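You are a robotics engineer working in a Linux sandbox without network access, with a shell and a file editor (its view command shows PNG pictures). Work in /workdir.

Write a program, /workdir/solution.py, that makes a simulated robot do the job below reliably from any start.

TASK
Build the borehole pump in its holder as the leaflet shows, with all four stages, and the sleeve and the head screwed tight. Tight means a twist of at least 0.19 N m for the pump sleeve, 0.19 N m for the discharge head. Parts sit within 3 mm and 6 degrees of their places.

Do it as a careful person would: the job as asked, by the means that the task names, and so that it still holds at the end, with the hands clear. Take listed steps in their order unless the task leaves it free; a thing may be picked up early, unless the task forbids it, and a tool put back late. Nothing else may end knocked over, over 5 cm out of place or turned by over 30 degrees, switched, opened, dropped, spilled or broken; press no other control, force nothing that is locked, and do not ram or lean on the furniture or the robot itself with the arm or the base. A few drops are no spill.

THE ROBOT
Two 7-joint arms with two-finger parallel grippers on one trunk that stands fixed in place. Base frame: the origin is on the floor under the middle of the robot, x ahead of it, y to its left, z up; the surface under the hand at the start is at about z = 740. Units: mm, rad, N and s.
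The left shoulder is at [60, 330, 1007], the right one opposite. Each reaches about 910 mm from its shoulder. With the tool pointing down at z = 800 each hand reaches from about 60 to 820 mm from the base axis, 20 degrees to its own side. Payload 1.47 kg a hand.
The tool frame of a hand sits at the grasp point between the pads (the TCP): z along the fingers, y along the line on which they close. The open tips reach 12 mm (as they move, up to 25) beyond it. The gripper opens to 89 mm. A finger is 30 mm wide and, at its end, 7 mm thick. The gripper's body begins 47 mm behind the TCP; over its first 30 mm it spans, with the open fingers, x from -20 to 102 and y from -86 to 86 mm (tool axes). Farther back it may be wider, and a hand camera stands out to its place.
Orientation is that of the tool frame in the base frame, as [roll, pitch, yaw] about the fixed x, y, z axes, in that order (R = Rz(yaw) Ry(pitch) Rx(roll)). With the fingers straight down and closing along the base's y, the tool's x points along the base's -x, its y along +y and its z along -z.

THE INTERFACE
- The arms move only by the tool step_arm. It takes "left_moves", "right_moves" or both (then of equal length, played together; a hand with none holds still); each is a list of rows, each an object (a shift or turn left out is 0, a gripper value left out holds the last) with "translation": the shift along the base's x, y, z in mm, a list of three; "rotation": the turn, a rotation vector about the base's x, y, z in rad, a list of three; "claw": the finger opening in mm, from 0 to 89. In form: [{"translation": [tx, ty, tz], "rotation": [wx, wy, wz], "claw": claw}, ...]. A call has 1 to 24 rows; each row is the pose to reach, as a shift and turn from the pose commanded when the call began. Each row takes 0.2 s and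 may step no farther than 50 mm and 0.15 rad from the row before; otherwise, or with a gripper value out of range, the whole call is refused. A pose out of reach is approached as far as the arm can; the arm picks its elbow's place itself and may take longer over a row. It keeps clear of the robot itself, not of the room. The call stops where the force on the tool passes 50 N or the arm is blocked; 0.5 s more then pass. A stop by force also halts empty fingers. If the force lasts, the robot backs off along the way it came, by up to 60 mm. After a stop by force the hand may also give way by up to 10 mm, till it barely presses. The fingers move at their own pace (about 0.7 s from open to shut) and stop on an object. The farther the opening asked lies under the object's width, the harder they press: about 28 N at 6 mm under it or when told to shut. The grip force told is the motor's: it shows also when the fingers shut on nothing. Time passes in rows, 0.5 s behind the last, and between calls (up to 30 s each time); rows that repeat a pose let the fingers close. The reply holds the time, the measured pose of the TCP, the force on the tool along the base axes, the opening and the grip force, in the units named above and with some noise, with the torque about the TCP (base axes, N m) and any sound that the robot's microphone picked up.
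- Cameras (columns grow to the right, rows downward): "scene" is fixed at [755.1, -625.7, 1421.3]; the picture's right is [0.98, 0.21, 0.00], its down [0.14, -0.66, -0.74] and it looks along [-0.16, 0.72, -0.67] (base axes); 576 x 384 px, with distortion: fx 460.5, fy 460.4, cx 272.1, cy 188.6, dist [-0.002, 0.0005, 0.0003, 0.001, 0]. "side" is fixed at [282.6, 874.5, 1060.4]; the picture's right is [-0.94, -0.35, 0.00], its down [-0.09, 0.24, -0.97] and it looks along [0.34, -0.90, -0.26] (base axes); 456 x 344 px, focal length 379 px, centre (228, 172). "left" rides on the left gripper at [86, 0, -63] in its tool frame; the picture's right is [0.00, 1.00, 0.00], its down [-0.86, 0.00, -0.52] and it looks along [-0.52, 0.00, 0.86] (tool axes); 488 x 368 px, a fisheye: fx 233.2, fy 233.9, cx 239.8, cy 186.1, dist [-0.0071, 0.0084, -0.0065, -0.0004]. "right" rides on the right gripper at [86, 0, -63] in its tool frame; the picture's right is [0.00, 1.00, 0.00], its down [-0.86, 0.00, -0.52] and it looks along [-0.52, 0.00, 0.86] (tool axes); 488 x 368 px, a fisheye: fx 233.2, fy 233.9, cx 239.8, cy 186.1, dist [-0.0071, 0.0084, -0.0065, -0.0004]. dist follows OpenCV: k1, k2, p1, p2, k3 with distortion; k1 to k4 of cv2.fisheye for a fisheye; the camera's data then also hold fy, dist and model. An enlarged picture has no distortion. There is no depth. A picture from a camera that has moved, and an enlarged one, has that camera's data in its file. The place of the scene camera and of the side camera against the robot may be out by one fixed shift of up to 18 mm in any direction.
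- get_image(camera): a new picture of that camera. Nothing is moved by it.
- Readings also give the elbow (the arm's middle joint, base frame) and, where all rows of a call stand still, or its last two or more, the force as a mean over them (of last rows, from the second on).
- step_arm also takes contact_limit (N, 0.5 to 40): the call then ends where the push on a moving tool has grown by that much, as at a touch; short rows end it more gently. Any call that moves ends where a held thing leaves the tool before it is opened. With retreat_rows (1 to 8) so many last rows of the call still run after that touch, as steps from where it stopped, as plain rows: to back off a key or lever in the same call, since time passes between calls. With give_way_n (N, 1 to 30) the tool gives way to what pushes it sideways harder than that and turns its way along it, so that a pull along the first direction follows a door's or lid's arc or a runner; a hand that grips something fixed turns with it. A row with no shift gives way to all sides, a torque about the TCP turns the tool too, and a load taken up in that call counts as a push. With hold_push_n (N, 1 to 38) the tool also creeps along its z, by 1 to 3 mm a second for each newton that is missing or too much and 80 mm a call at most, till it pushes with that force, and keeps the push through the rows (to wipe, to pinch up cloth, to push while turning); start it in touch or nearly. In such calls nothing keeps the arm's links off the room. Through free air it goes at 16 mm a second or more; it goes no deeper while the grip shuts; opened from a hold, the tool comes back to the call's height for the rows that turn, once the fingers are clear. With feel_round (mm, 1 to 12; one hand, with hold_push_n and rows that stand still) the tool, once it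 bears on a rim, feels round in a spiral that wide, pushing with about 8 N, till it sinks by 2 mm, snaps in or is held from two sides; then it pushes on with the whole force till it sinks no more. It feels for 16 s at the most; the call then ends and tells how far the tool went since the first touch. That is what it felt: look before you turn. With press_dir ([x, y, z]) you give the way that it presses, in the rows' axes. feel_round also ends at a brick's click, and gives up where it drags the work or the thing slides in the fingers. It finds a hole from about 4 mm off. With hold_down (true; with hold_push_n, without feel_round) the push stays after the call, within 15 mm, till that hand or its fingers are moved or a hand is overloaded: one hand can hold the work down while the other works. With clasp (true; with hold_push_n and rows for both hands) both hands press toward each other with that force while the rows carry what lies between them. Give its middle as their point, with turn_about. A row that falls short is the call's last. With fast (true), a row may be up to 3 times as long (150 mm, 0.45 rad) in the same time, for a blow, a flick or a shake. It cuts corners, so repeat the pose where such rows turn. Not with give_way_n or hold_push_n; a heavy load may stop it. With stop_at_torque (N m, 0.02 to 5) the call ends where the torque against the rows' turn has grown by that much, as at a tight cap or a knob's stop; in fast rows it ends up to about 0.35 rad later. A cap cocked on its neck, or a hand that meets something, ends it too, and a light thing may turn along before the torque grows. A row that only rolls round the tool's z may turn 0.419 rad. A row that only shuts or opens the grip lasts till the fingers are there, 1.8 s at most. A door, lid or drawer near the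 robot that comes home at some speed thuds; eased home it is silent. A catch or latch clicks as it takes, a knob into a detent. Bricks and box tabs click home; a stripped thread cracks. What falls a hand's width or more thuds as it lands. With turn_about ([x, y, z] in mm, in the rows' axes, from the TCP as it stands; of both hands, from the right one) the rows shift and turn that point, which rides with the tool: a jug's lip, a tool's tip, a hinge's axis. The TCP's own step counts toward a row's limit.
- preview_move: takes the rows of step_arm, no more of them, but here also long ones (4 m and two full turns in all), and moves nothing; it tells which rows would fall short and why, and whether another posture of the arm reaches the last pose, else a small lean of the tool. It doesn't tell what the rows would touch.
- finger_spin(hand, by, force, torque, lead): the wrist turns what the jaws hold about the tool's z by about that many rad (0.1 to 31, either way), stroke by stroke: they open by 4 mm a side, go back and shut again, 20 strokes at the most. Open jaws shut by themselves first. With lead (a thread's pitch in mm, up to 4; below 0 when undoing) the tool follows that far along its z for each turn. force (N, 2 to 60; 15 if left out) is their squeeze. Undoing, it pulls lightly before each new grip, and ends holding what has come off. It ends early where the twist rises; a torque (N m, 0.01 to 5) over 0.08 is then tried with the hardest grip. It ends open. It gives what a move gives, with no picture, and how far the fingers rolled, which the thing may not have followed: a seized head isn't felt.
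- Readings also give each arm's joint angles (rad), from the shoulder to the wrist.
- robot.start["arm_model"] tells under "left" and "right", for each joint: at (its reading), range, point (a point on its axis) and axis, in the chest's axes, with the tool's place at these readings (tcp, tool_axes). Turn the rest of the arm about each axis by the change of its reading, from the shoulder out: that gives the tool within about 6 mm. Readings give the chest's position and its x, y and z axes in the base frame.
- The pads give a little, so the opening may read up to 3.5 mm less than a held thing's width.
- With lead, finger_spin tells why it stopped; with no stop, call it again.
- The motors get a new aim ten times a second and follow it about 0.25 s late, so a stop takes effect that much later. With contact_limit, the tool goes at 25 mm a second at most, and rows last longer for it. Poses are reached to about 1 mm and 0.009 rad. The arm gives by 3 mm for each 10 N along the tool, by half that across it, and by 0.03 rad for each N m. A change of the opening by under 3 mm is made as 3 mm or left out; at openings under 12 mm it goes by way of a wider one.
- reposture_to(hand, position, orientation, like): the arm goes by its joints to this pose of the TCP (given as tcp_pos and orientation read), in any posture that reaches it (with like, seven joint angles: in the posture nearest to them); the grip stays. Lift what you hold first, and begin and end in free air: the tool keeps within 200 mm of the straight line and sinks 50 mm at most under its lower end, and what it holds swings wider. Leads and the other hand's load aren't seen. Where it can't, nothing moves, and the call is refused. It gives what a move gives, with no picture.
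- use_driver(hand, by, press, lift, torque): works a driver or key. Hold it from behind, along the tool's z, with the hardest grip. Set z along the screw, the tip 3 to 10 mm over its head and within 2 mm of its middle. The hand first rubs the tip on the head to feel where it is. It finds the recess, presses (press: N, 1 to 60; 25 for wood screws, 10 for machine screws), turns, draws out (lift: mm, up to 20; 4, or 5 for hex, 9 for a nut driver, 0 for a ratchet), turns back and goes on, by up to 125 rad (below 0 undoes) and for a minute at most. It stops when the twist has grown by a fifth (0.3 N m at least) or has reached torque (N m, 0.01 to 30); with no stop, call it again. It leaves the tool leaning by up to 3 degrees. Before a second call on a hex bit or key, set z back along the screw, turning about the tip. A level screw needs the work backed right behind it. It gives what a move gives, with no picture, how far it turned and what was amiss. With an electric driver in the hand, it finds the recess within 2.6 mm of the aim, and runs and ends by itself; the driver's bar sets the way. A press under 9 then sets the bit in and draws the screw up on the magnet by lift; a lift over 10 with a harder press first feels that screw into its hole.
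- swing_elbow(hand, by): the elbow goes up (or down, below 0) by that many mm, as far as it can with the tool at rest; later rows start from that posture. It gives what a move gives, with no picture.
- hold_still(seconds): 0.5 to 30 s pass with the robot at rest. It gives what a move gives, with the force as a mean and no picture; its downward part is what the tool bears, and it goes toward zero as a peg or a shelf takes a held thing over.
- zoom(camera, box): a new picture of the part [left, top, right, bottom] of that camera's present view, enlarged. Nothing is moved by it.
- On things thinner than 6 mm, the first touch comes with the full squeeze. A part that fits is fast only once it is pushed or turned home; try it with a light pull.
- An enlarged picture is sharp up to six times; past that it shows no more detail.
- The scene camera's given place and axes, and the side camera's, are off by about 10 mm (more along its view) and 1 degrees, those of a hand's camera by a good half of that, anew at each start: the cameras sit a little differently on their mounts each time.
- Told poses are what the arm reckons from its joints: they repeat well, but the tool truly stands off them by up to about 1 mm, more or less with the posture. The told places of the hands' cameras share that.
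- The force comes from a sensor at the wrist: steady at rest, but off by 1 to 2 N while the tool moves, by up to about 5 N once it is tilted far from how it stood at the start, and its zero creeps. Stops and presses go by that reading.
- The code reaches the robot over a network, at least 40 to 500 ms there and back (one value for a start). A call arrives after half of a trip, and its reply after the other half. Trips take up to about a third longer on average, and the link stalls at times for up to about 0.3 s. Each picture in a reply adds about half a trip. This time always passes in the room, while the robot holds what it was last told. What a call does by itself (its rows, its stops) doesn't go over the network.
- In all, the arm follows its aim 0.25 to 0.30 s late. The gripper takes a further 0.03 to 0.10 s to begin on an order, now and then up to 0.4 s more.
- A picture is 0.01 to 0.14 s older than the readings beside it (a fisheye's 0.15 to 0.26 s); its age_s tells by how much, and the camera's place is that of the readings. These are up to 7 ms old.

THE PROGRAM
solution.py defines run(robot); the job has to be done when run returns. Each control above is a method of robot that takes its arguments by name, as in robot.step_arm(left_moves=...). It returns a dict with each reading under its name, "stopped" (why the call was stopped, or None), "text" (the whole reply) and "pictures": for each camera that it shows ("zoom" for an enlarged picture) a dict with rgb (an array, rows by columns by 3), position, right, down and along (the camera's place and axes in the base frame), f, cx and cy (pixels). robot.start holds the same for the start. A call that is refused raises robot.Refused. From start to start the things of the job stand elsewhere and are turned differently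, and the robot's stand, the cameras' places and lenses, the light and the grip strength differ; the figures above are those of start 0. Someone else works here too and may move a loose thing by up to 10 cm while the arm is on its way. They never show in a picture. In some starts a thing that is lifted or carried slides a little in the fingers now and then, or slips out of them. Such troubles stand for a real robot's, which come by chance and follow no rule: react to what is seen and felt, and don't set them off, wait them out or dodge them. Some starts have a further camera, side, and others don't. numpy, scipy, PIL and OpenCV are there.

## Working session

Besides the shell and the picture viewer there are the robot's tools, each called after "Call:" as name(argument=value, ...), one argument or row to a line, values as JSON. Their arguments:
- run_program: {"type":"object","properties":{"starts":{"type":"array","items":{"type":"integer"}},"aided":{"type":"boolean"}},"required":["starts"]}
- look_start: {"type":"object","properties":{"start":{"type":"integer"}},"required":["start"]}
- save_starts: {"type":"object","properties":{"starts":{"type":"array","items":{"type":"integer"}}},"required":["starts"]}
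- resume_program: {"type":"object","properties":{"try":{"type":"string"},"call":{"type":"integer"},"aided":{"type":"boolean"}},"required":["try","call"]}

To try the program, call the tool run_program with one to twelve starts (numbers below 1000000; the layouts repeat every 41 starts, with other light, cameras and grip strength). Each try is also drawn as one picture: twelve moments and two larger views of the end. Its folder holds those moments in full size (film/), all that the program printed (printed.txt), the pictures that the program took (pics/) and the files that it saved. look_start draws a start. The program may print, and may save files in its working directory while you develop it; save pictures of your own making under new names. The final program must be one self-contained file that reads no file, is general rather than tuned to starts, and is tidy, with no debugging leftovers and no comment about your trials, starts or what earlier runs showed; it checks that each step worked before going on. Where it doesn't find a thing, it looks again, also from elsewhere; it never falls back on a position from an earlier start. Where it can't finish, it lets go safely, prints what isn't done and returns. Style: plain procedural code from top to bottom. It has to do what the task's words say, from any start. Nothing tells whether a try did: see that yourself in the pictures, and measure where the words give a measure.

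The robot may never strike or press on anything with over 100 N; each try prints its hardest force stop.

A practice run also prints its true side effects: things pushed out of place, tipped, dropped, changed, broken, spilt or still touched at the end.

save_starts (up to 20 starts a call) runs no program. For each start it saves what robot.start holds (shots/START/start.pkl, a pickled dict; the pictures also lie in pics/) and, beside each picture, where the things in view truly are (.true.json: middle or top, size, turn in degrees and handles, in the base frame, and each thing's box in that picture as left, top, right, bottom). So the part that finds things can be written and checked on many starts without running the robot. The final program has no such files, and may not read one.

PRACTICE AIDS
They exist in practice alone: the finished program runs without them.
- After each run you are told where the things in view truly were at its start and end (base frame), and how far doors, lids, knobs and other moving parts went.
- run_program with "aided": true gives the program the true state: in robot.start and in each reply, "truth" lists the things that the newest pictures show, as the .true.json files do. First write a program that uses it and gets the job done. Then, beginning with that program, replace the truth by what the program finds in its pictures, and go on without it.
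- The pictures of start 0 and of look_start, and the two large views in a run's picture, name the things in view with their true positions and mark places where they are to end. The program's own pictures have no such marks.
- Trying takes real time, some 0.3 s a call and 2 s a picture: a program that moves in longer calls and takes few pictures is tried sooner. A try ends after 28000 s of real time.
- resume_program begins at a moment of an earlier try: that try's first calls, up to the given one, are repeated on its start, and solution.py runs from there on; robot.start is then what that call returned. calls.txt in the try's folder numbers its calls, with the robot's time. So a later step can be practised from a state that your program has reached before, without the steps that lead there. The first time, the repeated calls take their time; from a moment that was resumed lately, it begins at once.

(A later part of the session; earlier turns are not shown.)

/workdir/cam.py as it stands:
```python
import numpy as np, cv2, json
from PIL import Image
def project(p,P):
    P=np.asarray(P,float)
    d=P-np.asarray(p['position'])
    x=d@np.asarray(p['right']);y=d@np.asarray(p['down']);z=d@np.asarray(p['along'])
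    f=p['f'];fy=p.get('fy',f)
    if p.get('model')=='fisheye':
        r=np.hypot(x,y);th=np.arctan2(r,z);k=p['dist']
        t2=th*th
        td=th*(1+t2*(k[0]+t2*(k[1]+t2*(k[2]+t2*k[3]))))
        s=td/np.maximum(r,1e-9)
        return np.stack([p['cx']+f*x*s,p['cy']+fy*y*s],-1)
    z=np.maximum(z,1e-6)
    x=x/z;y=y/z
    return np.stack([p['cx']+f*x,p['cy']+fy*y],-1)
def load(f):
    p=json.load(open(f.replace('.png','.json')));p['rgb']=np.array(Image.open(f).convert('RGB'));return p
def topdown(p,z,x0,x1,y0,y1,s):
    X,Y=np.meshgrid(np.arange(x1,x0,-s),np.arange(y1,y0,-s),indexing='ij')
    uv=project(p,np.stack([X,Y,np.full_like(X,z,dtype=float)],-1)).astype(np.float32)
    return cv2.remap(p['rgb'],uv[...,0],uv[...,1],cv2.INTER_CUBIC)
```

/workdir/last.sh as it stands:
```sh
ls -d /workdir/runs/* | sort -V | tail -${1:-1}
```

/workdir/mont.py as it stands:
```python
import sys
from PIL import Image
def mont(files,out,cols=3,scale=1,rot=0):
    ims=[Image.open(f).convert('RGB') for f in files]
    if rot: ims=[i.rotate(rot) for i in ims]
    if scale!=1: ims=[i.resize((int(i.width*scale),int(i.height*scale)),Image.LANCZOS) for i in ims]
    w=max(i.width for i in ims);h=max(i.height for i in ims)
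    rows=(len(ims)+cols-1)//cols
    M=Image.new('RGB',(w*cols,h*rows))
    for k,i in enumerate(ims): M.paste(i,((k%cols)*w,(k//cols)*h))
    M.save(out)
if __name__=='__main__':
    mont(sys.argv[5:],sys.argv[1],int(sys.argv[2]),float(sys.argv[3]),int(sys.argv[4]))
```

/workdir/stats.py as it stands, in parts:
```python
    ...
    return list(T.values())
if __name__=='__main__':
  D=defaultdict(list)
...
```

Call:
run_program(
  starts=[0],
  aided=true,
)

```text
start 0: the program ran to its end; ended at 206 s after 108 calls; force stops 0; side effects: none; picture: runs/009_start0/film.png
truly, at the start (base frame, mm): inlet body middle [701.0, 270.0, 813.0], turned 64.0 degrees; inlet screen middle [574.0, -56.0, 752.0], turned 141.0 degrees; stage impeller middle [376.0, 201.0, 749.0], turned 68.0 degrees; stage diffuser middle [437.0, -4.0, 750.0], turned 56.0 degrees; stage impeller middle [456.0, 169.0, 749.0], turned 44.0 degrees; stage diffuser middle [564.0, -151.0, 750.0], turned 159.0 degrees; stage impeller middle [542.0, 386.0, 749.0], turned -54.0 degrees; stage diffuser middle [438.0, -147.0, 750.0], turned -41.0 degrees; stage impeller middle [680.0, 414.0, 749.0], turned -106.0 degrees; stage diffuser middle [708.0, 6.0, 750.0], turned -106.0 degrees; bearing spider middle [547.0, 211.0, 748.0], turned 155.0 degrees; flanged shaft bush middle [645.0, -38.0, 752.0], turned -169.0 degrees; valve seat middle [686.0, -134.0, 749.0], turned 7.0 degrees; valve poppet middle [470.0, -245.0, 754.0], turned 154.0 degrees; pump sleeve middle [871.0, -116.0, 769.0], turned 19.0 degrees; discharge head middle [588.0, -287.0, 762.0], turned -83.0 degrees
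truly, at the end (base frame, mm): inlet body middle [701.0, 270.0, 813.0], turned 64.0 degrees; inlet screen middle [574.0, -56.0, 752.0], turned 141.0 degrees; stage impeller middle [376.0, 201.0, 749.0], turned 68.0 degrees; stage diffuser middle [437.0, -4.0, 750.0], turned 56.0 degrees; stage impeller middle [456.0, 169.0, 749.0], turned 44.0 degrees; stage diffuser middle [564.0, -151.0, 750.0], turned 159.0 degrees; stage impeller middle [542.0, 386.0, 749.0], turned -54.0 degrees; stage diffuser middle [438.0, -147.0, 750.0], turned -41.0 degrees; stage impeller middle [680.0, 414.0, 749.0], turned -106.0 degrees; stage diffuser middle [708.0, 6.0, 750.0], turned -106.0 degrees; bearing spider middle [547.0, 211.0, 748.0], turned 155.0 degrees; flanged shaft bush middle [645.0, -38.0, 752.0], turned -169.0 degrees; valve seat middle [686.0, -134.0, 749.0], turned 7.0 degrees; valve poppet middle [470.0, -245.0, 754.0], turned 154.0 degrees; pump sleeve middle [871.0, -116.0, 769.0], turned 19.0 degrees; discharge head middle [588.0, -287.0, 762.0], turned -83.0 degrees
[633.1, -16.8, 848.3] o [-3.137, -0.007, -1.014] F [0.1, -0.2, 0.1] M [0.03, 0.0, 0.0] w 88.8 0.0 stop None
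 t 114.2 p [582.1, -37.5, 807.3] o [3.141, 0.007, -3.141] F [0.0, -0.2, 0.1] M [0.03, -0.01, 0.01] w 88.8 0.0 stop None
 t 123.3 p [645.2, 24.6, 807.2] o [-3.14, -0.002, 1.557] F [0.1, -0.1, 0.1] M [0.02, 0.0, 0.0] w 88.8 0.0 stop None
 t 138.9 p [571.7, 199.1, 833.6] o [3.138, 0.6, -2.647] F [-0.4, -0.8, 0.1] M [0.04, -0.08, 0.07] w 88.8 0.1 stop None
 t 147.1 p [540.9, 85.1, 888.3] o [-3.142, -0.004, -3.142] F [0.0, 0.0, 0.5] M [0.0, 0.0, 0.0] w 88.8 0.0 stop None
[1.243, 0.796, -0.805, 1.344, 0.579, 1.241, -2.738] [171.9, -120.0, 1185.9]
 t 149.0 p [591.4, 84.4, 981.6] o [3.14, 0.0, 3.142] F [-0.3, 0.1, 0.2] M [-0.03, -0.05, 0.0] w 88.8 0.2 stop None
[0.956, 0.932, -0.764, 0.754, 0.59, 1.607, -2.679] [238.0, -140.0, 1151.0]
 t 152.8 p [565.2, 109.7, 888.6] o [-3.137, 0.0, 1.567] F [-0.2, 0.1, 0.0] M [-0.02, -0.03, -0.01] w 88.8 0.0 stop None
[1.208, 1.011, -0.974, 1.07, 0.791, 1.412, -1.187] [194.1, -99.0, 1137.9]
 t 155.8 p [549.3, 75.5, 906.5] o [-3.142, 0.002, 0.546] F [-0.3, 0.2, 0.0] M [-0.02, -0.05, 0.0] w 88.8 0.1 stop None
[1.374, 0.974, -1.18, 1.288, 0.883, 1.426, -0.286] [156.9, -91.1, 1155.0]
 t 160.4 p [565.6, 60.9, 888.8] o [3.142, 0.0, -1.559] F [-0.3, -0.2, 0.2] M [0.02, -0.04, 0.0] w 88.8 0.0 stop None
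[1.379, 1.14, -1.367, 1.278, 1.1, 1.515, 1.719] [161.9, -74.0, 1120.0]
 t 169.5 p [506.8, -245.2, 885.5] o [3.137, 0.002, 3.138] F [-0.2, -0.1, 0.2] M [0.02, -0.04, 0.0] w 88.8 0.0 stop None
 t 173.2 p [390.8, -245.1, 820.9] o [3.136, 0.003, -3.14] F [-0.3, 0.2, 0.0] M [-0.04, -0.04, 0.0] w 88.8 0.1 stop None
 t 176.9 p [334.5, -244.8, 807.0] o [3.142, 0.502, -3.142] F [0.0, 0.1, 0.1] M [-0.02, 0.0, -0.01] w 88.8 0.1 stop None
 t 182.0 p [625.2, -287.5, 893.1] o [-3.135, 0.002, 3.138] F [-0.2, 0.7, 0.2] M [-0.11, -0.05, 0.0] w 88.8 0.2 stop None
 t 185.7 p [509.4, -286.4, 829.3] o [3.14, -0.002, -3.137] F [0.0, 0.1, 0.1] M [-0.04, -0.01, 0.0] w 88.8 0.0 stop None
 t 191.3 p [452.6, -286.7, 814.3] o [3.138, 0.501, 3.138] F [-0.2, -0.1, -0.1] M [0.0, -0.04, 0.01] w 88.8 0.1 stop None
 t 196.1 p [723.1, -133.0, 879.4] o [-3.138, -0.005, 3.14] F [0.0, 0.0, -0.1] M [-0.01, -0.01, 0.0] w 88.8 0.0 stop None
 t 199.8 p [607.3, -134.3, 816.3] o [-3.141, 0.0, 3.14] F [-0.4, -0.1, 0.1] M [0.0, -0.07, 0.0] w 88.8 0.1 stop None
 t 203.4 p [550.5, -134.8, 801.7] o [3.138, 0.499, 3.14] F [-0.1, 0.0, -0.3] M [-0.01, -0.04, 0.0] w 88.8 0.0 stop None
```

```bash
cd /workdir; d=$(sh last.sh); head -c 2500 $d/printed.txt;  ls $d/pics/*zoom.png | xargs -n1 basename | tr '\n' ' '; python3 mont.py tmp/a.png 7 0.5 180 $(ls $d/pics/*zoom.png)
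```

```text
{'stopped': None, 'text': 'left hand would fall short: row 1, 2 (row 1: joint 1 at its end (1 is at the shoulder); short by 122.0 mm and 0.0 rad; another posture of the arm reaches the last pose)', 'left hand would fall short': 'row 1, 2 (row 1: joint 1 at its end (1 is at the shoulder); short by 122.0 mm and 0.0 rad; another posture of the arm reaches the last pose)', 'truth': [{'name': 'inlet body', 'centre': [701.0, 270.0, 813.0], 'size': [58.0, 58.0, 146.0], 'yaw': 64.0, 'tilt': 0, 'foot_top_z': [740.0, 886.0]}, {'name': 'inlet screen', 'centre': [574.0, -56.0, 752.0], 'size': [58.0, 58.0, 24.0], 'yaw': 141.0, 'tilt': 0, 'foot_top_z': [740.0, 764.0]}, {'name': 'stage impeller', 'centre': [376.0, 201.0, 749.0], 'size': [40.0, 40.0, 19.0], 'yaw': 68.0, 'tilt': 0, 'foot_top_z': [740.0, 759.0]}, {'name': 'stage diffuser', 'centre': [437.0, -4.0, 750.0], 'size': [51.0, 48.0, 20.0], 'yaw': 56.0, 'tilt': 0, 'foot_top_z': [740.0, 760.0]}, {'name': 'stage impeller', 'centre': [456.0, 169.0, 749.0], 'size': [40.0, 40.0, 19.0], 'yaw': 44.0, 'tilt': 0, 'foot_top_z': [740.0, 759.0]}, {'name': 'stage diffuser', 'centre': [564.0, -151.0, 750.0], 'size': [51.0, 48.0, 20.0], 'yaw': 159.0, 'tilt': 0, 'foot_top_z': [740.0, 760.0]}, {'name': 'stage impeller', 'centre': [542.0, 386.0, 749.0], 'size': [40.0, 40.0, 19.0], 'yaw': -54.0, 'tilt': 0, 'foot_top_z': [740.0, 759.0]}, {'name': 'stage diffuser', 'centre': [438.0, -147.0, 750.0], 'size': [51.0, 48.0, 20.0], 'yaw': -41.0, 'tilt': 0, 'foot_top_z': [740.0, 760.0]}, {'name': 'stage impeller', 'centre': [680.0, 414.0, 749.0], 'size': [40.0, 40.0, 19.0], 'yaw': -106.0, 'tilt': 0, 'foot_top_z': [740.0, 759.0]}, {'name': 'stage diffuser', 'centre': [708.0, 6.0, 750.0], 'size': [51.0, 48.0, 20.0], 'yaw': -106.0, 'tilt': 0, 'foot_top_z':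 [740.0, 760.0]}, {'name': 'bearing spider', 'centre': [547.0, 211.0, 748.0], 'size': [51.0, 48.0, 16.0], 'yaw': 155.0, 'tilt': 0, 'foot_top_z': [740.0, 756.0]}, {'name': 'flanged shaft bush', 'centre': [645.0, -38.0, 752.0], 'size': [18.0, 18.0, 24.0], 'yaw': -169.0, 'tilt': 0, 'foot_top_z': [740.0, 764.0]}, {'name': 'valve seat', 'centre': [686.0, -134.0, 749.0], 'size': [51.0, 48.0, 18.0], 'yaw': 7.0, 'tilt': 0, 'foot_top_z': [740.0, 758.0]}, {'name': 'valve poppet', 'centre': [470.0, -245.0, 754.0], 'size': [30.0, 30.0, 28.0], 'yaw': 154.0, 'tilt': 0, 'foot_top_z': [740.0, 768.0]}, {'name': 'pump sleeve', 'centre': [871.0, -116.0, 769.0], 'size': [58.0, 58.0, 136.0], 'yaw': 19.0, 'tilt': 90,005_zoom.png 008_zoom.png 010_zoom.png 013_zoom.png 015_zoom.png 018_zoom.png 020_zoom.png 023_zoom.png 027_zoom.png 030_zoom.png 034_zoom.png 038_zoom.png 040_zoom.png 044_zoom.png 048_zoom.png 051_zoom.png 055_zoom.png 059_zoom.png 061_zoom.png 065_zoom.png 069_zoom.png 071_zoom.png 076_zoom.png 081_zoom.png 082_zoom.png 085_zoom.png 086_zoom.png 092_zoom.png 094_zoom.png 096_zoom.png 099_zoom.png 101_zoom.png 105_zoom.png 108_zoom.png 112_zoom.png 115_zoom.png 119_zoom.png 122_zoom.png 126_zoom.png 129_zoom.png 132_zoom.png 
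```

View /workdir/tmp/a.png

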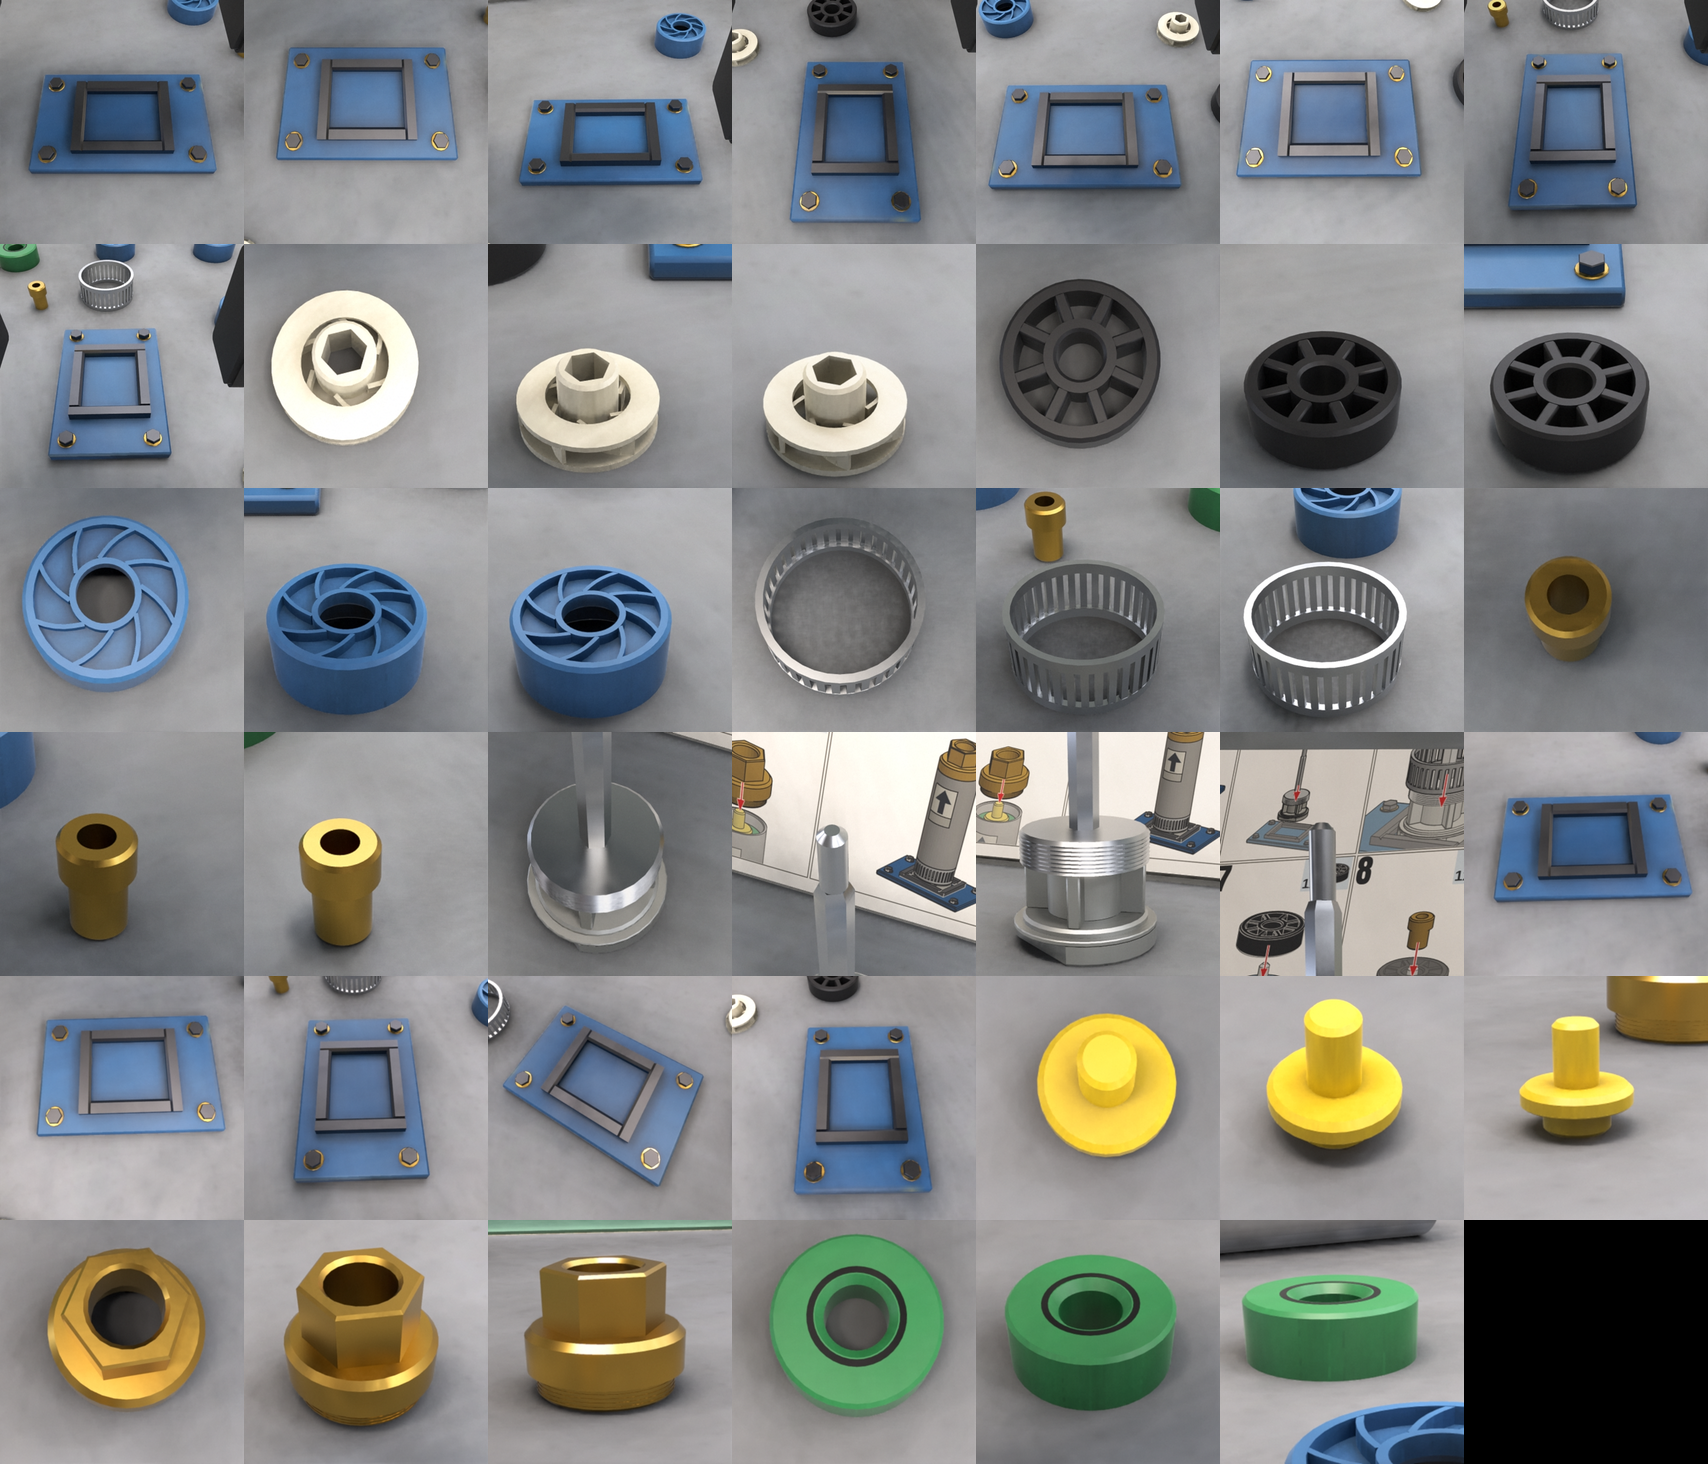

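```bash
cd /workdir; d=$(sh last.sh); grep -v truth $d/printed.txt | head -24 | cut -c1-250; cat > t1.py <<'E'
from cam import *
d='runs/009_start0/pics/'
ims=[]
for n in (8,5,18,15):
    p=load(d+f'{n:03d}_zoom.png')
    I=topdown(p,754,505,625,5,165,0.2).copy()
    for x in range(510,625,10): cv2.line(I,(0,int((625-x)*5)),(12,int((625-x)*5)),(255,0,0));cv2.putText(I,str(x),(12,int((625-x)*5)+4),0,0.4,(255,0,0))
    for y in range(10,165,10): cv2.line(I,(int((165-y)*5),0),(int((165-y)*5),12),(255,0,0));cv2.putText(I,str(y),(int((165-y)*5)-10,24),0,0.4,(255,0,0))
    ims.append(I)
Image.fromarray(np.vstack([np.hstack(ims[:2]),np.hstack(ims[2:])])).save('tmp/a.png')
E
python3 t1.py
```

```text
{'stopped': None, 'text': 'every row is in reach', 'every row is in reach': '', 'pictures': {}}
 t 4.4 p [540.5, 85.4, 889.2] o [3.14, 0.002, -3.139] F [-0.1, 0.3, 0.2] M [-0.05, -0.01, 0.01] w 88.8 0.0 stop None
[2.665, -0.595, -2.018, 1.848, -0.609, 1.093, -2.262] [245.1, 371.9, 1236.9]
 t 6.4 p [591.5, 85.3, 980.6] o [-3.138, -0.002, -3.14] F [-0.3, 0.1, -0.2] M [-0.01, -0.06, 0.0] w 88.8 0.0 stop None
[2.796, -0.637, -2.051, 1.464, -0.564, 1.381, -2.372] [258.0, 351.9, 1228.0]
 t 8.6 p [480.0, 84.5, 870.0] o [3.14, -0.002, 3.134] F [0.0, -0.2, 0.2] M [0.04, -0.01, 0.01] w 88.8 0.0 stop None
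[2.546, -0.459, -1.927, 2.093, -0.534, 0.955, -2.236] [207.9, 370.9, 1262.1]
 t 12.4 p [565.0, 61.0, 889.1] o [-3.14, 0.002, -1.568] F [0.0, -0.2, 0.2] M [0.02, -0.01, 0.0] w 88.8 0.1 stop None
[2.84, -0.649, -2.147, 1.695, -0.597, 1.133, -0.702] [264.0, 347.1, 1223.0]
 t 16.2 p [590.0, 85.2, 888.7] o [3.14, 0.0, 0.0] F [0.0, 0.0, 0.0] M [-0.01, -0.02, 0.0] w 88.8 0.0 stop None
[2.843, -0.661, -2.203, 1.641, -0.576, 1.14, 0.787] [268.1, 350.1, 1219.1]
 t 18.2 p [538.1, 84.2, 980.8] o [3.14, -0.002, -0.002] F [0.0, -0.1, 0.0] M [0.01, 0.0, 0.0] w 88.8 0.1 stop None
[2.681, -0.415, -2.03, 1.719, -0.389, 1.253, 0.74] [206.0, 349.9, 1265.9]
 t 22.0 p [565.1, 110.0, 888.5] o [-3.136, 0.002, 1.559] F [-0.3, 0.1, 0.0] M [0.0, -0.05, 0.0] w 88.8 0.0 stop None
[2.779, -0.52, -2.234, 1.801, -0.463, 1.054, 2.276] [237.1, 353.0, 1245.0]
 t 23.8 p [566.2, 155.7, 855.4] o [3.137, -0.002, 1.553] F [0.0, -0.3, 0.0] M [0.04, 0.0, 0.01] w 88.8 0.1 stop None
[2.677, -0.515, -2.243, 1.913, -0.499, 0.946, 2.225] [233.0, 371.2, 1246.0]
 t 33.1 p [492.4, 168.9, 880.4] o [-3.136, 0.005, 3.138] F [0.0, -0.2, -0.1] M [0.03, -0.01, 0.01] w 88.8 0.0 stop None
 t 35.0 p [392.5, 169.6, 804.9] o [3.14, -0.003, -3.135] F [0.2, 0.1, 0.1] M [-0.01, 0.04, 0.01] w 88.8 0.1 stop None
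 t 44.0 p [456.9, 232.3, 805.0] o [-3.134, -0.005, 1.555] F [-0.1, 0.0, 0.1] M [0.0, -0.01, 0.0] w 88.8 0.0 stop None
 t 53.1 p [584.4, 211.4, 881.1] o [3.142, -0.005, 3.142] F [0.0, -0.1, 0.0] M [0.01, 0.01, 0.0] w 88.8 0.0 stop None
 t 55.1 p [483.8, 211.0, 805.6] o [3.138, 0.005, -3.14] F [0.1, 0.0, 0.1] M [0.01, 0.02, 0.01] w 88.8 0.0 stop None
 t 64.1 p [547.8, 273.2, 805.4] o [-3.14, -0.005, 1.559] F [0.0, 0.0, 0.1] M [0.01, -0.01, 0.0] w 88.8 0.1 stop None
 t 73.1 p [473.4, -4.8, 880.9] o [-3.14, 0.0, 3.14] F [-0.1, 0.0, 0.2] M [0.01, -0.02, 0.0] w 88.8 0.1 stop None
```

View /workdir/tmp/a.png

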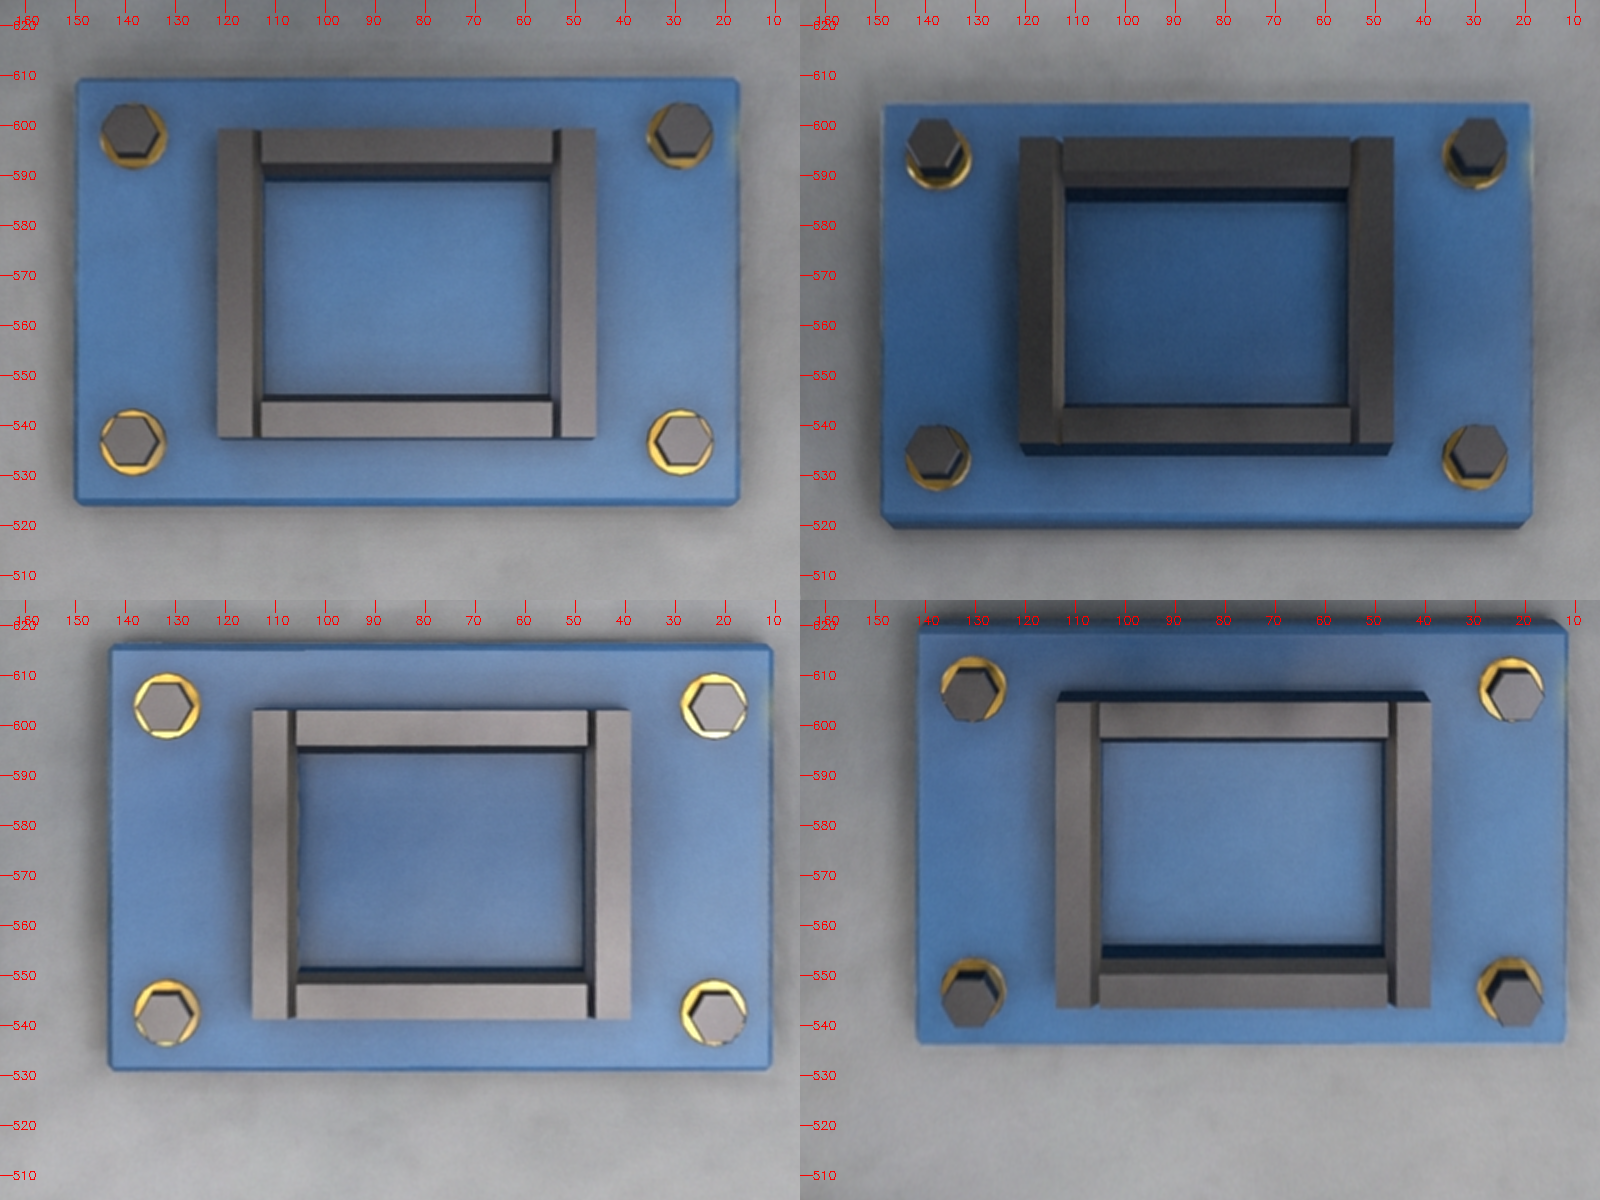

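```bash
cd /workdir; cat > cal0.py <<'E'
from cam import *
from scipy.optimize import least_squares
from scipy.spatial.transform import Rotation as Rot
def corrected(p,c):
    A=np.array([p['right'],p['down'],p['along']]).T
    u,_,vt=np.linalg.svd(A);A=u@vt
    q=dict(p);q['position']=np.array(p['position'])+A@c[:3]
    B=A@Rot.from_rotvec(c[3:6]).as_matrix()
    q['right'],q['down'],q['along']=B.T
    return q
def feat(p):
    if 'F' not in p:
        I=cv2.GaussianBlur(p['rgb'].astype(np.float32),(0,0),0.8)
        p['F']=I
    return p['F']
def edges(p,uv,n,reach,prior=True):
    F=feat(p);k=int(np.ceil(reach))+1
    s=np.arange(-k,k+0.01,0.5);t=n[:,::-1]*[1,-1]
    prof=0
    for a in (-2,0,2):
        q=(uv[:,None]+s[None,:,None]*n[:,None]+a*t[:,None]).astype(np.float32)
        prof=prof+cv2.remap(F,q[...,0],q[...,1],cv2.INTER_LINEAR,borderMode=cv2.BORDER_REPLICATE)/3
    g=np.linalg.norm(prof[:,2:]-prof[:,:-2],axis=2);s=s[1:-1]
    pk=(g[:,1:-1]>=g[:,:-2])&(g[:,1:-1]>=g[:,2:])
    sc=g[:,1:-1]*pk*np.exp(-0.5*(s[1:-1]/reach)**2)
    i=sc.argmax(1)+1;r=np.arange(len(i))
    a,b,c=g[r,i-1],g[r,i],g[r,i+1]
    off=s[i]+0.5*np.clip(0.5*(a-c)/np.minimum(a-2*b+c,-1e-6),-1,1)
    ok=(uv>3).all(1)&(uv<F.shape[0]-4).all(1)&(sc.max(1)>0)
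    return off,b*ok
def holder_pts(dim,eye):
    P=[];T=[];ID=[]
    for j,(a,b,z) in enumerate([dim[:3],dim[3:6]]):
        for ax,sg in ((0,1),(0,-1),(1,1),(1,-1)):
            h=(a,b);u=np.linspace(-0.9,0.9,20)
            if sg*eye[ax]>h[ax]: continue
            Q=np.zeros((20,3));Q[:,ax]=sg*h[ax];Q[:,1-ax]=u*h[1-ax];Q[:,2]=z
            t=np.zeros((20,3));t[:,1-ax]=1
            P.append(Q);T.append(t)
    return np.vstack(P),np.vstack(T)
def calib(V,x0,free):
    x=np.array(x0,float)
    def model(x,p,eye):
        P,T=holder_pts(x[10:16],eye);R=Rot.from_rotvec([0,0,x[9]]).as_matrix()
        q=corrected(p,x[:6]);W=P@R.T+x[6:9]
        return project(q,W),project(q,W+T@R.T*0.5)
    for reach in (5,3,2,1.2,.8,.8):
        M=[]
        for p in V:
            eye=np.array(p['position'])-x[6:9];uv,u2=model(x,p,eye)
            t=u2-uv;t/=np.linalg.norm(t,axis=1)[:,None];n=t[:,::-1]*[1,-1]
            sc=p['f']/np.linalg.norm(eye)
            off,w=edges(p,uv,n,reach*sc)
            M.append((p,eye,uv+off[:,None]*n,n,np.minimum(w/10,1)/sc))
        def res(y,split=False):
            z=x.copy();z[free]=y
            r=[((model(z,p,e)[0]-q)*n).sum(1)*w for p,e,q,n,w in M]
            return r if split else np.concatenate(r)
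        s=least_squares(res,x[free],loss='cauchy',f_scale=reach/5,x_scale=np.array([1,1,1,.005,.005,.005,1,1,1,.01]+[1]*6)[free])
        x[free]=s.x
    print([np.round(np.sqrt(np.median(r**2)),3) for r in res(s.x,True)])
    return x
if __name__=='__main__':
    np.set_printoptions(precision=4,suppress=True,linewidth=160)
    d='runs/009_start0/pics/'
    out={}
    for h,ns,c0 in (('left',(5,8,10,13,15,18,20,23),[3.5,-3,0,0,0,0]),('right',(92,94,96,99,101),[0,0,0,0,0,0])):
        V=[load(d+f'{n:03d}_zoom.png') for n in ns]
        best=None
        x=calib(V,[-3.5 if h=='left' else 0,0,0,0,0,0,570.5,80.3,740,0,43,67,5,31.3,38.3,12],list(range(8))+[9])
        print(x)
        x=calib(V,x,list(range(8))+list(range(9,16)))
        print(x);out[h]=x
    np.save('tmp/cal0.npy',np.array([out['left'],out['right']]))
E
python3 cal0.py
```

```text
[np.float64(0.223), np.float64(0.047), np.float64(0.112), np.float64(0.228), np.float64(0.127), np.float64(0.081), np.float64(0.171), np.float64(0.057)]
[ -7.8121   6.2705   1.2581   0.0157   0.0183  -0.0084 570.5204  80.2529 740.       0.0146  43.      67.       5.      31.3     38.3     12.    ]Traceback (most recent call last):
  File "/workdir/cal0.py", line 72, in <module>
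    x=calib(V,x,list(range(8))+list(range(9,16)))
  File "/workdir/cal0.py", line 59, in calib
    s=least_squares(res,x[free],loss='cauchy',f_scale=reach/5,x_scale=np.array([1,1,1,.005,.005,.005,1,1,1,.01]+[1]*6)[free])
    return func(*args, **kwargs)
    result = trf(vector_fun.fun, vector_fun.jac, x0, f0, J0, lb, ub, ftol, xtol,
                 gtol, max_nfev, x_scale, loss_function, tr_solver,
                 tr_options.copy(), verbose, callback=callback_wrapped)
    return trf_no_bounds(
        fun, jac, x0, f0, J0, ftol, xtol, gtol, max_nfev, x_scale,
        loss_function, tr_solver, tr_options, verbose, callback=callback)
    f_new = fun(x_new)
    self._update_fun()
    ~~~~~~~~~~~~~~~~^^
    self.f = self.fun_wrapped(xp_copy(self.x))
             ~~~~~~~~~~~~~~~~^^^^^^^^^^^^^^^^^
    return np.atleast_1d(self.fun(x))
                         ~~~~~~~~^^^
    return self.f(x, *self.args, **self.kwargs)
           ~~~~~~^^^^^^^^^^^^^^^^^^^^^^^^^^^^^^
  File "/workdir/cal0.py", line 57, in res
    r=[((model(z,p,e)[0]-q)*n).sum(1)*w for p,e,q,n,w in M]
         ~~~~~~~~~~~~~~~^~
ValueError: operands could not be broadcast together with shapes (140,2) (120,2) 
```

```bash
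cd /workdir; python3 - <<'E'
s=open('cal0.py').read()
s=s.replace("if sg*eye[ax]>h[ax]: continue","if sg*eye[ax]>(30,38)[ax]: continue")
s=s.replace("for reach in (5,3,2,1.2,.8,.8):","for it,reach in enumerate((1.5,1.2,.8,.8)):")
s=s.replace("""            off,w=edges(p,uv,n,reach*sc)
""","""            if it==0:
                G=cv2.GaussianBlur(feat(p),(0,0),1.5);gx=cv2.Sobel(G,-1,1,0)/8;gy=cv2.Sobel(G,-1,0,1)/8
                a=(gx*gx).sum(2);b=(gx*gy).sum(2);c=(gy*gy).sum(2);C=(a-c)/(a+c+9);Sn=2*b/(a+c+9)
                g=np.arange(-40,41);D=np.stack(np.meshgrid(g,g),-1).reshape(-1,1,2)
                q=np.clip(np.round(uv+D).astype(int),0,487)
                sco=(C[q[...,1],q[...,0]]*(n[:,0]**2-n[:,1]**2)+Sn[q[...,1],q[...,0]]*2*n[:,0]*n[:,1]).mean(1)
                uv=uv+D[sco.argmax()]
            off,w=edges(p,uv,n,reach*sc)
""")
s=s.replace("f_scale=reach/5","f_scale=(2 if it==0 else reach/5)")
open('cal0.py','w').write(s)
E
python3 cal0.py
```

```text
[np.float64(0.041), np.float64(0.033), np.float64(0.059), np.float64(0.181), np.float64(0.191), np.float64(0.06), np.float64(0.192), np.float64(0.327)]
[ -3.6987   3.2619  -0.9067   0.0048  -0.0001   0.002  570.4512  80.1109 740.      -0.0025  43.      67.       5.      31.3     38.3     12.    ]
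[np.float64(0.075), np.float64(0.128), np.float64(0.081), np.float64(0.074), np.float64(0.117), np.float64(0.246), np.float64(0.045), np.float64(0.055)]
[ -5.1732  23.3721 -38.0905  -0.0009   0.0061  -0.0016 570.5525  80.0368 740.       0.0034  44.811   69.0641  44.9489  31.4948  38.5645  53.099 ]
[np.float64(0.068), np.float64(0.039), np.float64(0.04), np.float64(0.035), np.float64(0.039)]
[  4.4493 -16.2628  -1.4346  -0.039   -0.0349   0.0582 571.9768  84.6494 740.      -0.0393  43.      67.       5.      31.3     38.3     12.    ]
[np.float64(0.07), np.float64(0.09), np.float64(0.059), np.float64(0.047), np.float64(0.042)]
[   5.0135  228.5823 -377.9588   -0.0016   -0.0247    0.0524  571.4699   87.3339  740.       -0.0315   44.1789   62.9916  457.6684   31.009    36.7295
  465.7711]
```

```bash
cd /workdir; cat > cal0.py <<'E'
from cam import *
from scipy.optimize import least_squares
from scipy.spatial.transform import Rotation as Rot
def corrected(p,c):
    A=np.array([p['right'],p['down'],p['along']]).T
    u,_,vt=np.linalg.svd(A);A=u@vt
    q=dict(p);q['position']=np.array(p['position'])+A@c[:3]
    B=A@Rot.from_rotvec(c[3:6]).as_matrix()
    q['right'],q['down'],q['along']=B.T
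    return q
def feat(p):
    if 'F' not in p:
        I=cv2.GaussianBlur(p['rgb'].astype(np.float32),(0,0),0.8)
        p['F']=I[...,2]-I[...,0]
    return p['F']
def edges(p,uv,n,reach):
    F=feat(p);k=int(np.ceil(reach))+1
    s=np.arange(-k,k+0.01,0.5);t=n[:,::-1]*[1,-1]
    prof=0
    for a in (-2,0,2):
        q=(uv[:,None]+s[None,:,None]*n[:,None]+a*t[:,None]).astype(np.float32)
        prof=prof+cv2.remap(F,q[...,0],q[...,1],cv2.INTER_LINEAR,borderMode=cv2.BORDER_REPLICATE)/3
    g=np.maximum(prof[:,2:]-prof[:,:-2],0);s=s[1:-1]
    pk=(g[:,1:-1]>=g[:,:-2])&(g[:,1:-1]>=g[:,2:])
    sc=g[:,1:-1]*pk*np.exp(-0.5*(s[1:-1]/reach)**2)
    i=sc.argmax(1)+1;r=np.arange(len(i))
    a,b,c=g[r,i-1],g[r,i],g[r,i+1]
    off=s[i]+0.5*np.clip(0.5*(a-c)/np.minimum(a-2*b+c,-1e-6),-1,1)
    ok=(uv>3).all(1)&(uv<F.shape[0]-4).all(1)&(sc.max(1)>0)
    return off,b*ok
def holder_pts(dim,eye):
    P=[];N=[]
    for j,(a,b,z) in enumerate([dim[:3],dim[3:6]]):
        for ax,sg in ((0,1),(0,-1),(1,1),(1,-1)):
            h=(a,b);u=np.linspace(-0.9,0.9,20)
            near=sg*eye[ax]>((42,66),(30,38))[j][ax]
            if near and j==1: continue
            Q=np.zeros((20,3));Q[:,ax]=sg*h[ax];Q[:,1-ax]=u*h[1-ax];Q[:,2]=dim[6] if near else z
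            t=np.zeros((20,3));t[:,ax]=sg*(1 if j else -1)
            P.append(Q);N.append(t)
    return np.vstack(P),np.vstack(N)
def calib(V,x0,free,first=True):
    x=np.array(x0,float)
    def model(x,p,eye):
        P,N=holder_pts(x[10:17],eye);R=Rot.from_rotvec([0,0,x[9]]).as_matrix()
        q=corrected(p,x[:6]);W=P@R.T+x[6:9]
        return project(q,W),project(q,W+np.cross(N,[0,0,1])@R.T*0.5),project(q,W+N@R.T*0.5)
    for it,reach in enumerate((3,2,1.2,.8)):
        M=[]
        for p in V:
            eye=np.array(p['position'])-x[6:9];uv,u2,u3=model(x,p,eye)
            t=u2-uv;t/=np.linalg.norm(t,axis=1)[:,None];n=t[:,::-1]*[1,-1]
            n*=np.sign(((u3-uv)*n).sum(1))[:,None]
            sc=p['f']/np.linalg.norm(eye)
            if it==0 and first:
                G=cv2.GaussianBlur(feat(p),(0,0),2.5);gx=cv2.Sobel(G,-1,1,0)/8;gy=cv2.Sobel(G,-1,0,1)/8
                g=np.arange(-40,41);D=np.stack(np.meshgrid(g,g),-1).reshape(-1,1,2)
                q=np.clip(np.round(uv+D).astype(int),0,487)
                sco=(gx[q[...,1],q[...,0]]*n[:,0]+gy[q[...,1],q[...,0]]*n[:,1]).mean(1)
                uv=uv+D[sco.argmax()]
            off,w=edges(p,uv,n,reach*sc)
            M.append((p,eye,uv+off[:,None]*n,n,np.minimum(w/5,1)/sc))
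        def res(y,split=False):
            z=x.copy();z[free]=y
            r=[((model(z,p,e)[0]-q)*n).sum(1)*w for p,e,q,n,w in M]
            return r if split else np.concatenate(r)
        s=least_squares(res,x[free],loss='soft_l1',f_scale=reach/5,x_scale=np.array([1,1,1,.005,.005,.005,1,1,1,.01]+[1]*7)[free])
        x[free]=s.x
    print(np.array([np.median(abs(r)) for r in res(s.x,True)]))
    return x
if __name__=='__main__':
    np.set_printoptions(precision=4,suppress=True,linewidth=160)
    d='runs/009_start0/pics/'
    out={}
    for h,ns in (('left',(5,8,10,13,15,18,20,23)),('right',(92,94,96,99,101))):
        V=[load(d+f'{n:03d}_zoom.png') for n in ns]
        x=calib(V,[0,0,0,0,0,0,570.5,80.3,740,0,43,67,5,31.3,38.3,12,0],list(range(8))+[9])
        print(x)
        x=calib(V,x,list(range(8))+list(range(9,16)),False)
        print(x);out[h]=x
    np.save('tmp/cal0.npy',np.array([out['left'],out['right']]))
E
python3 cal0.py
```

```text
[0.147  0.0084 0.2411 0.2647 0.2825 0.     0.2632 0.4517]
[ -3.8165   0.4053  -0.0303  -0.0074   0.0003   0.0019 570.5172  80.1674 740.      -0.0027  43.      67.       5.      31.3     38.3     12.       0.    ]
[0.119  0.1617 0.0907 0.0691 0.1278 0.1481 0.1673 0.1243]
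[ -4.4994  -0.2881  -0.0607  -0.0034   0.0032   0.0009 570.5441  79.9887 740.       0.0002  44.8356  69.5908   0.4186  31.5245  38.5919   8.6081   0.    ]
[0.0869 0.1002 0.2448 0.055  0.0997]
[  5.9396  -0.3182  10.5916   0.0203  -0.0248   0.032  570.2904  81.2635 740.      -0.0105  43.      67.       5.      31.3     38.3     12.       0.    ]
[0.1698 0.0907 0.059  0.0585 0.1521]
[  1.9262  -4.7038  11.2907   0.0092  -0.0052   0.0212 570.4721  81.4487 740.       0.0053  44.9353  69.8329  -0.6032  31.4981  38.5594   8.2355   0.    ]
```

```bash
cd /workdir; sed -i 's/if near and j==1: continue/if near: continue/; s/0,43,67,5,31.3,38.3,12,0\]/0,45,70,5.5,31.5,38.5,14,0]/; s/list(range(8))+list(range(9,16)),False/list(range(8))+[9,10,11,13,14,15],False/' cal0.py; python3 cal0.py
cat > prof.py <<'E'
from cal0 import *
C=np.load('tmp/cal0.npy')
d='runs/009_start0/pics/'
def side(p,c,R,z0,z1,s=0.1):
    e=np.array(p['position'])-[c[0],c[1],0];u=np.array([-e[1],e[0],0])/np.hypot(e[0],e[1])
    Z,U=np.meshgrid(np.arange(z1,z0,-s),np.arange(-R,R,s),indexing='ij')
    W=np.array([c[0],c[1],740])+U[...,None]*u+Z[...,None]*[0,0,1]
    uv=project(p,W).astype(np.float32)
    I=cv2.remap(p['rgb'],uv[...,0],uv[...,1],cv2.INTER_CUBIC)
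    for z in range(int(np.ceil(z0/5))*5,int(z1),5): y=int((z1-z)/s);cv2.line(I,(0,y),(12,y),(255,0,0));cv2.putText(I,str(z),(12,y+4),0,0.4,(255,0,0));cv2.line(I,(int(R/s)-4,y),(int(R/s)+4,y),(255,0,0))
    for x in range(-int(R/5)*5,int(R),5): y=int((R+x)/s);cv2.line(I,(y,0),(y,12),(255,0,0));cv2.putText(I,str(x),(y-8,24),0,0.4,(255,0,0))
    return I
def L(n,h=0,dd=d): return corrected(load(dd+f'{n:03d}_zoom.png'),C[h])
if __name__=='__main__':
    A=[side(L(85),(701,270),35,-10,60),side(L(86),(701,270),20,90,160),side(L(112,1),(470,-245),20,-10,60)]
    B=[side(L(122,1),(588,-287),35,-10,60),side(L(76),(645,-38),20,-10,60),side(L(34),(456,169),22,-15,55)[:,20:420]]
    Image.fromarray(np.vstack([np.hstack(A),np.hstack(B)])).save('tmp/a.png')
E
python3 prof.py
```

```text
[0.1673 0.2109 0.1559 0.0566 0.1428 0.1161 0.1536 0.1513]
[ -4.3273   2.5405  -5.0571  -0.0031   0.0025   0.0011 570.5678  79.9719 740.      -0.0006  45.      70.       5.5     31.5     38.5     14.       0.    ]
[0.1102 0.1443 0.0811 0.0762 0.1166 0.1463 0.1574 0.1206]
[ -4.6354   2.4228  -4.4778  -0.003    0.0037   0.0006 570.5556  80.0052 740.       0.0006  44.8102  69.6072   5.5     31.5211  38.6033  13.6724   0.    ]
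[0.2573 0.1288 0.0846 0.1115 0.1257]
[  1.3555  -2.5056   5.5224   0.0059  -0.0027   0.0207 570.5156  81.5152 740.       0.0065  45.      70.       5.5     31.5     38.5     14.       0.    ]
[0.1955 0.0724 0.0533 0.0817 0.1291]
[  1.8162  -1.8562   6.1015   0.0085  -0.0047   0.0214 570.4946  81.4984 740.       0.0052  44.8711  69.7487   5.5     31.5198  38.6073  14.0289   0.    ]
```

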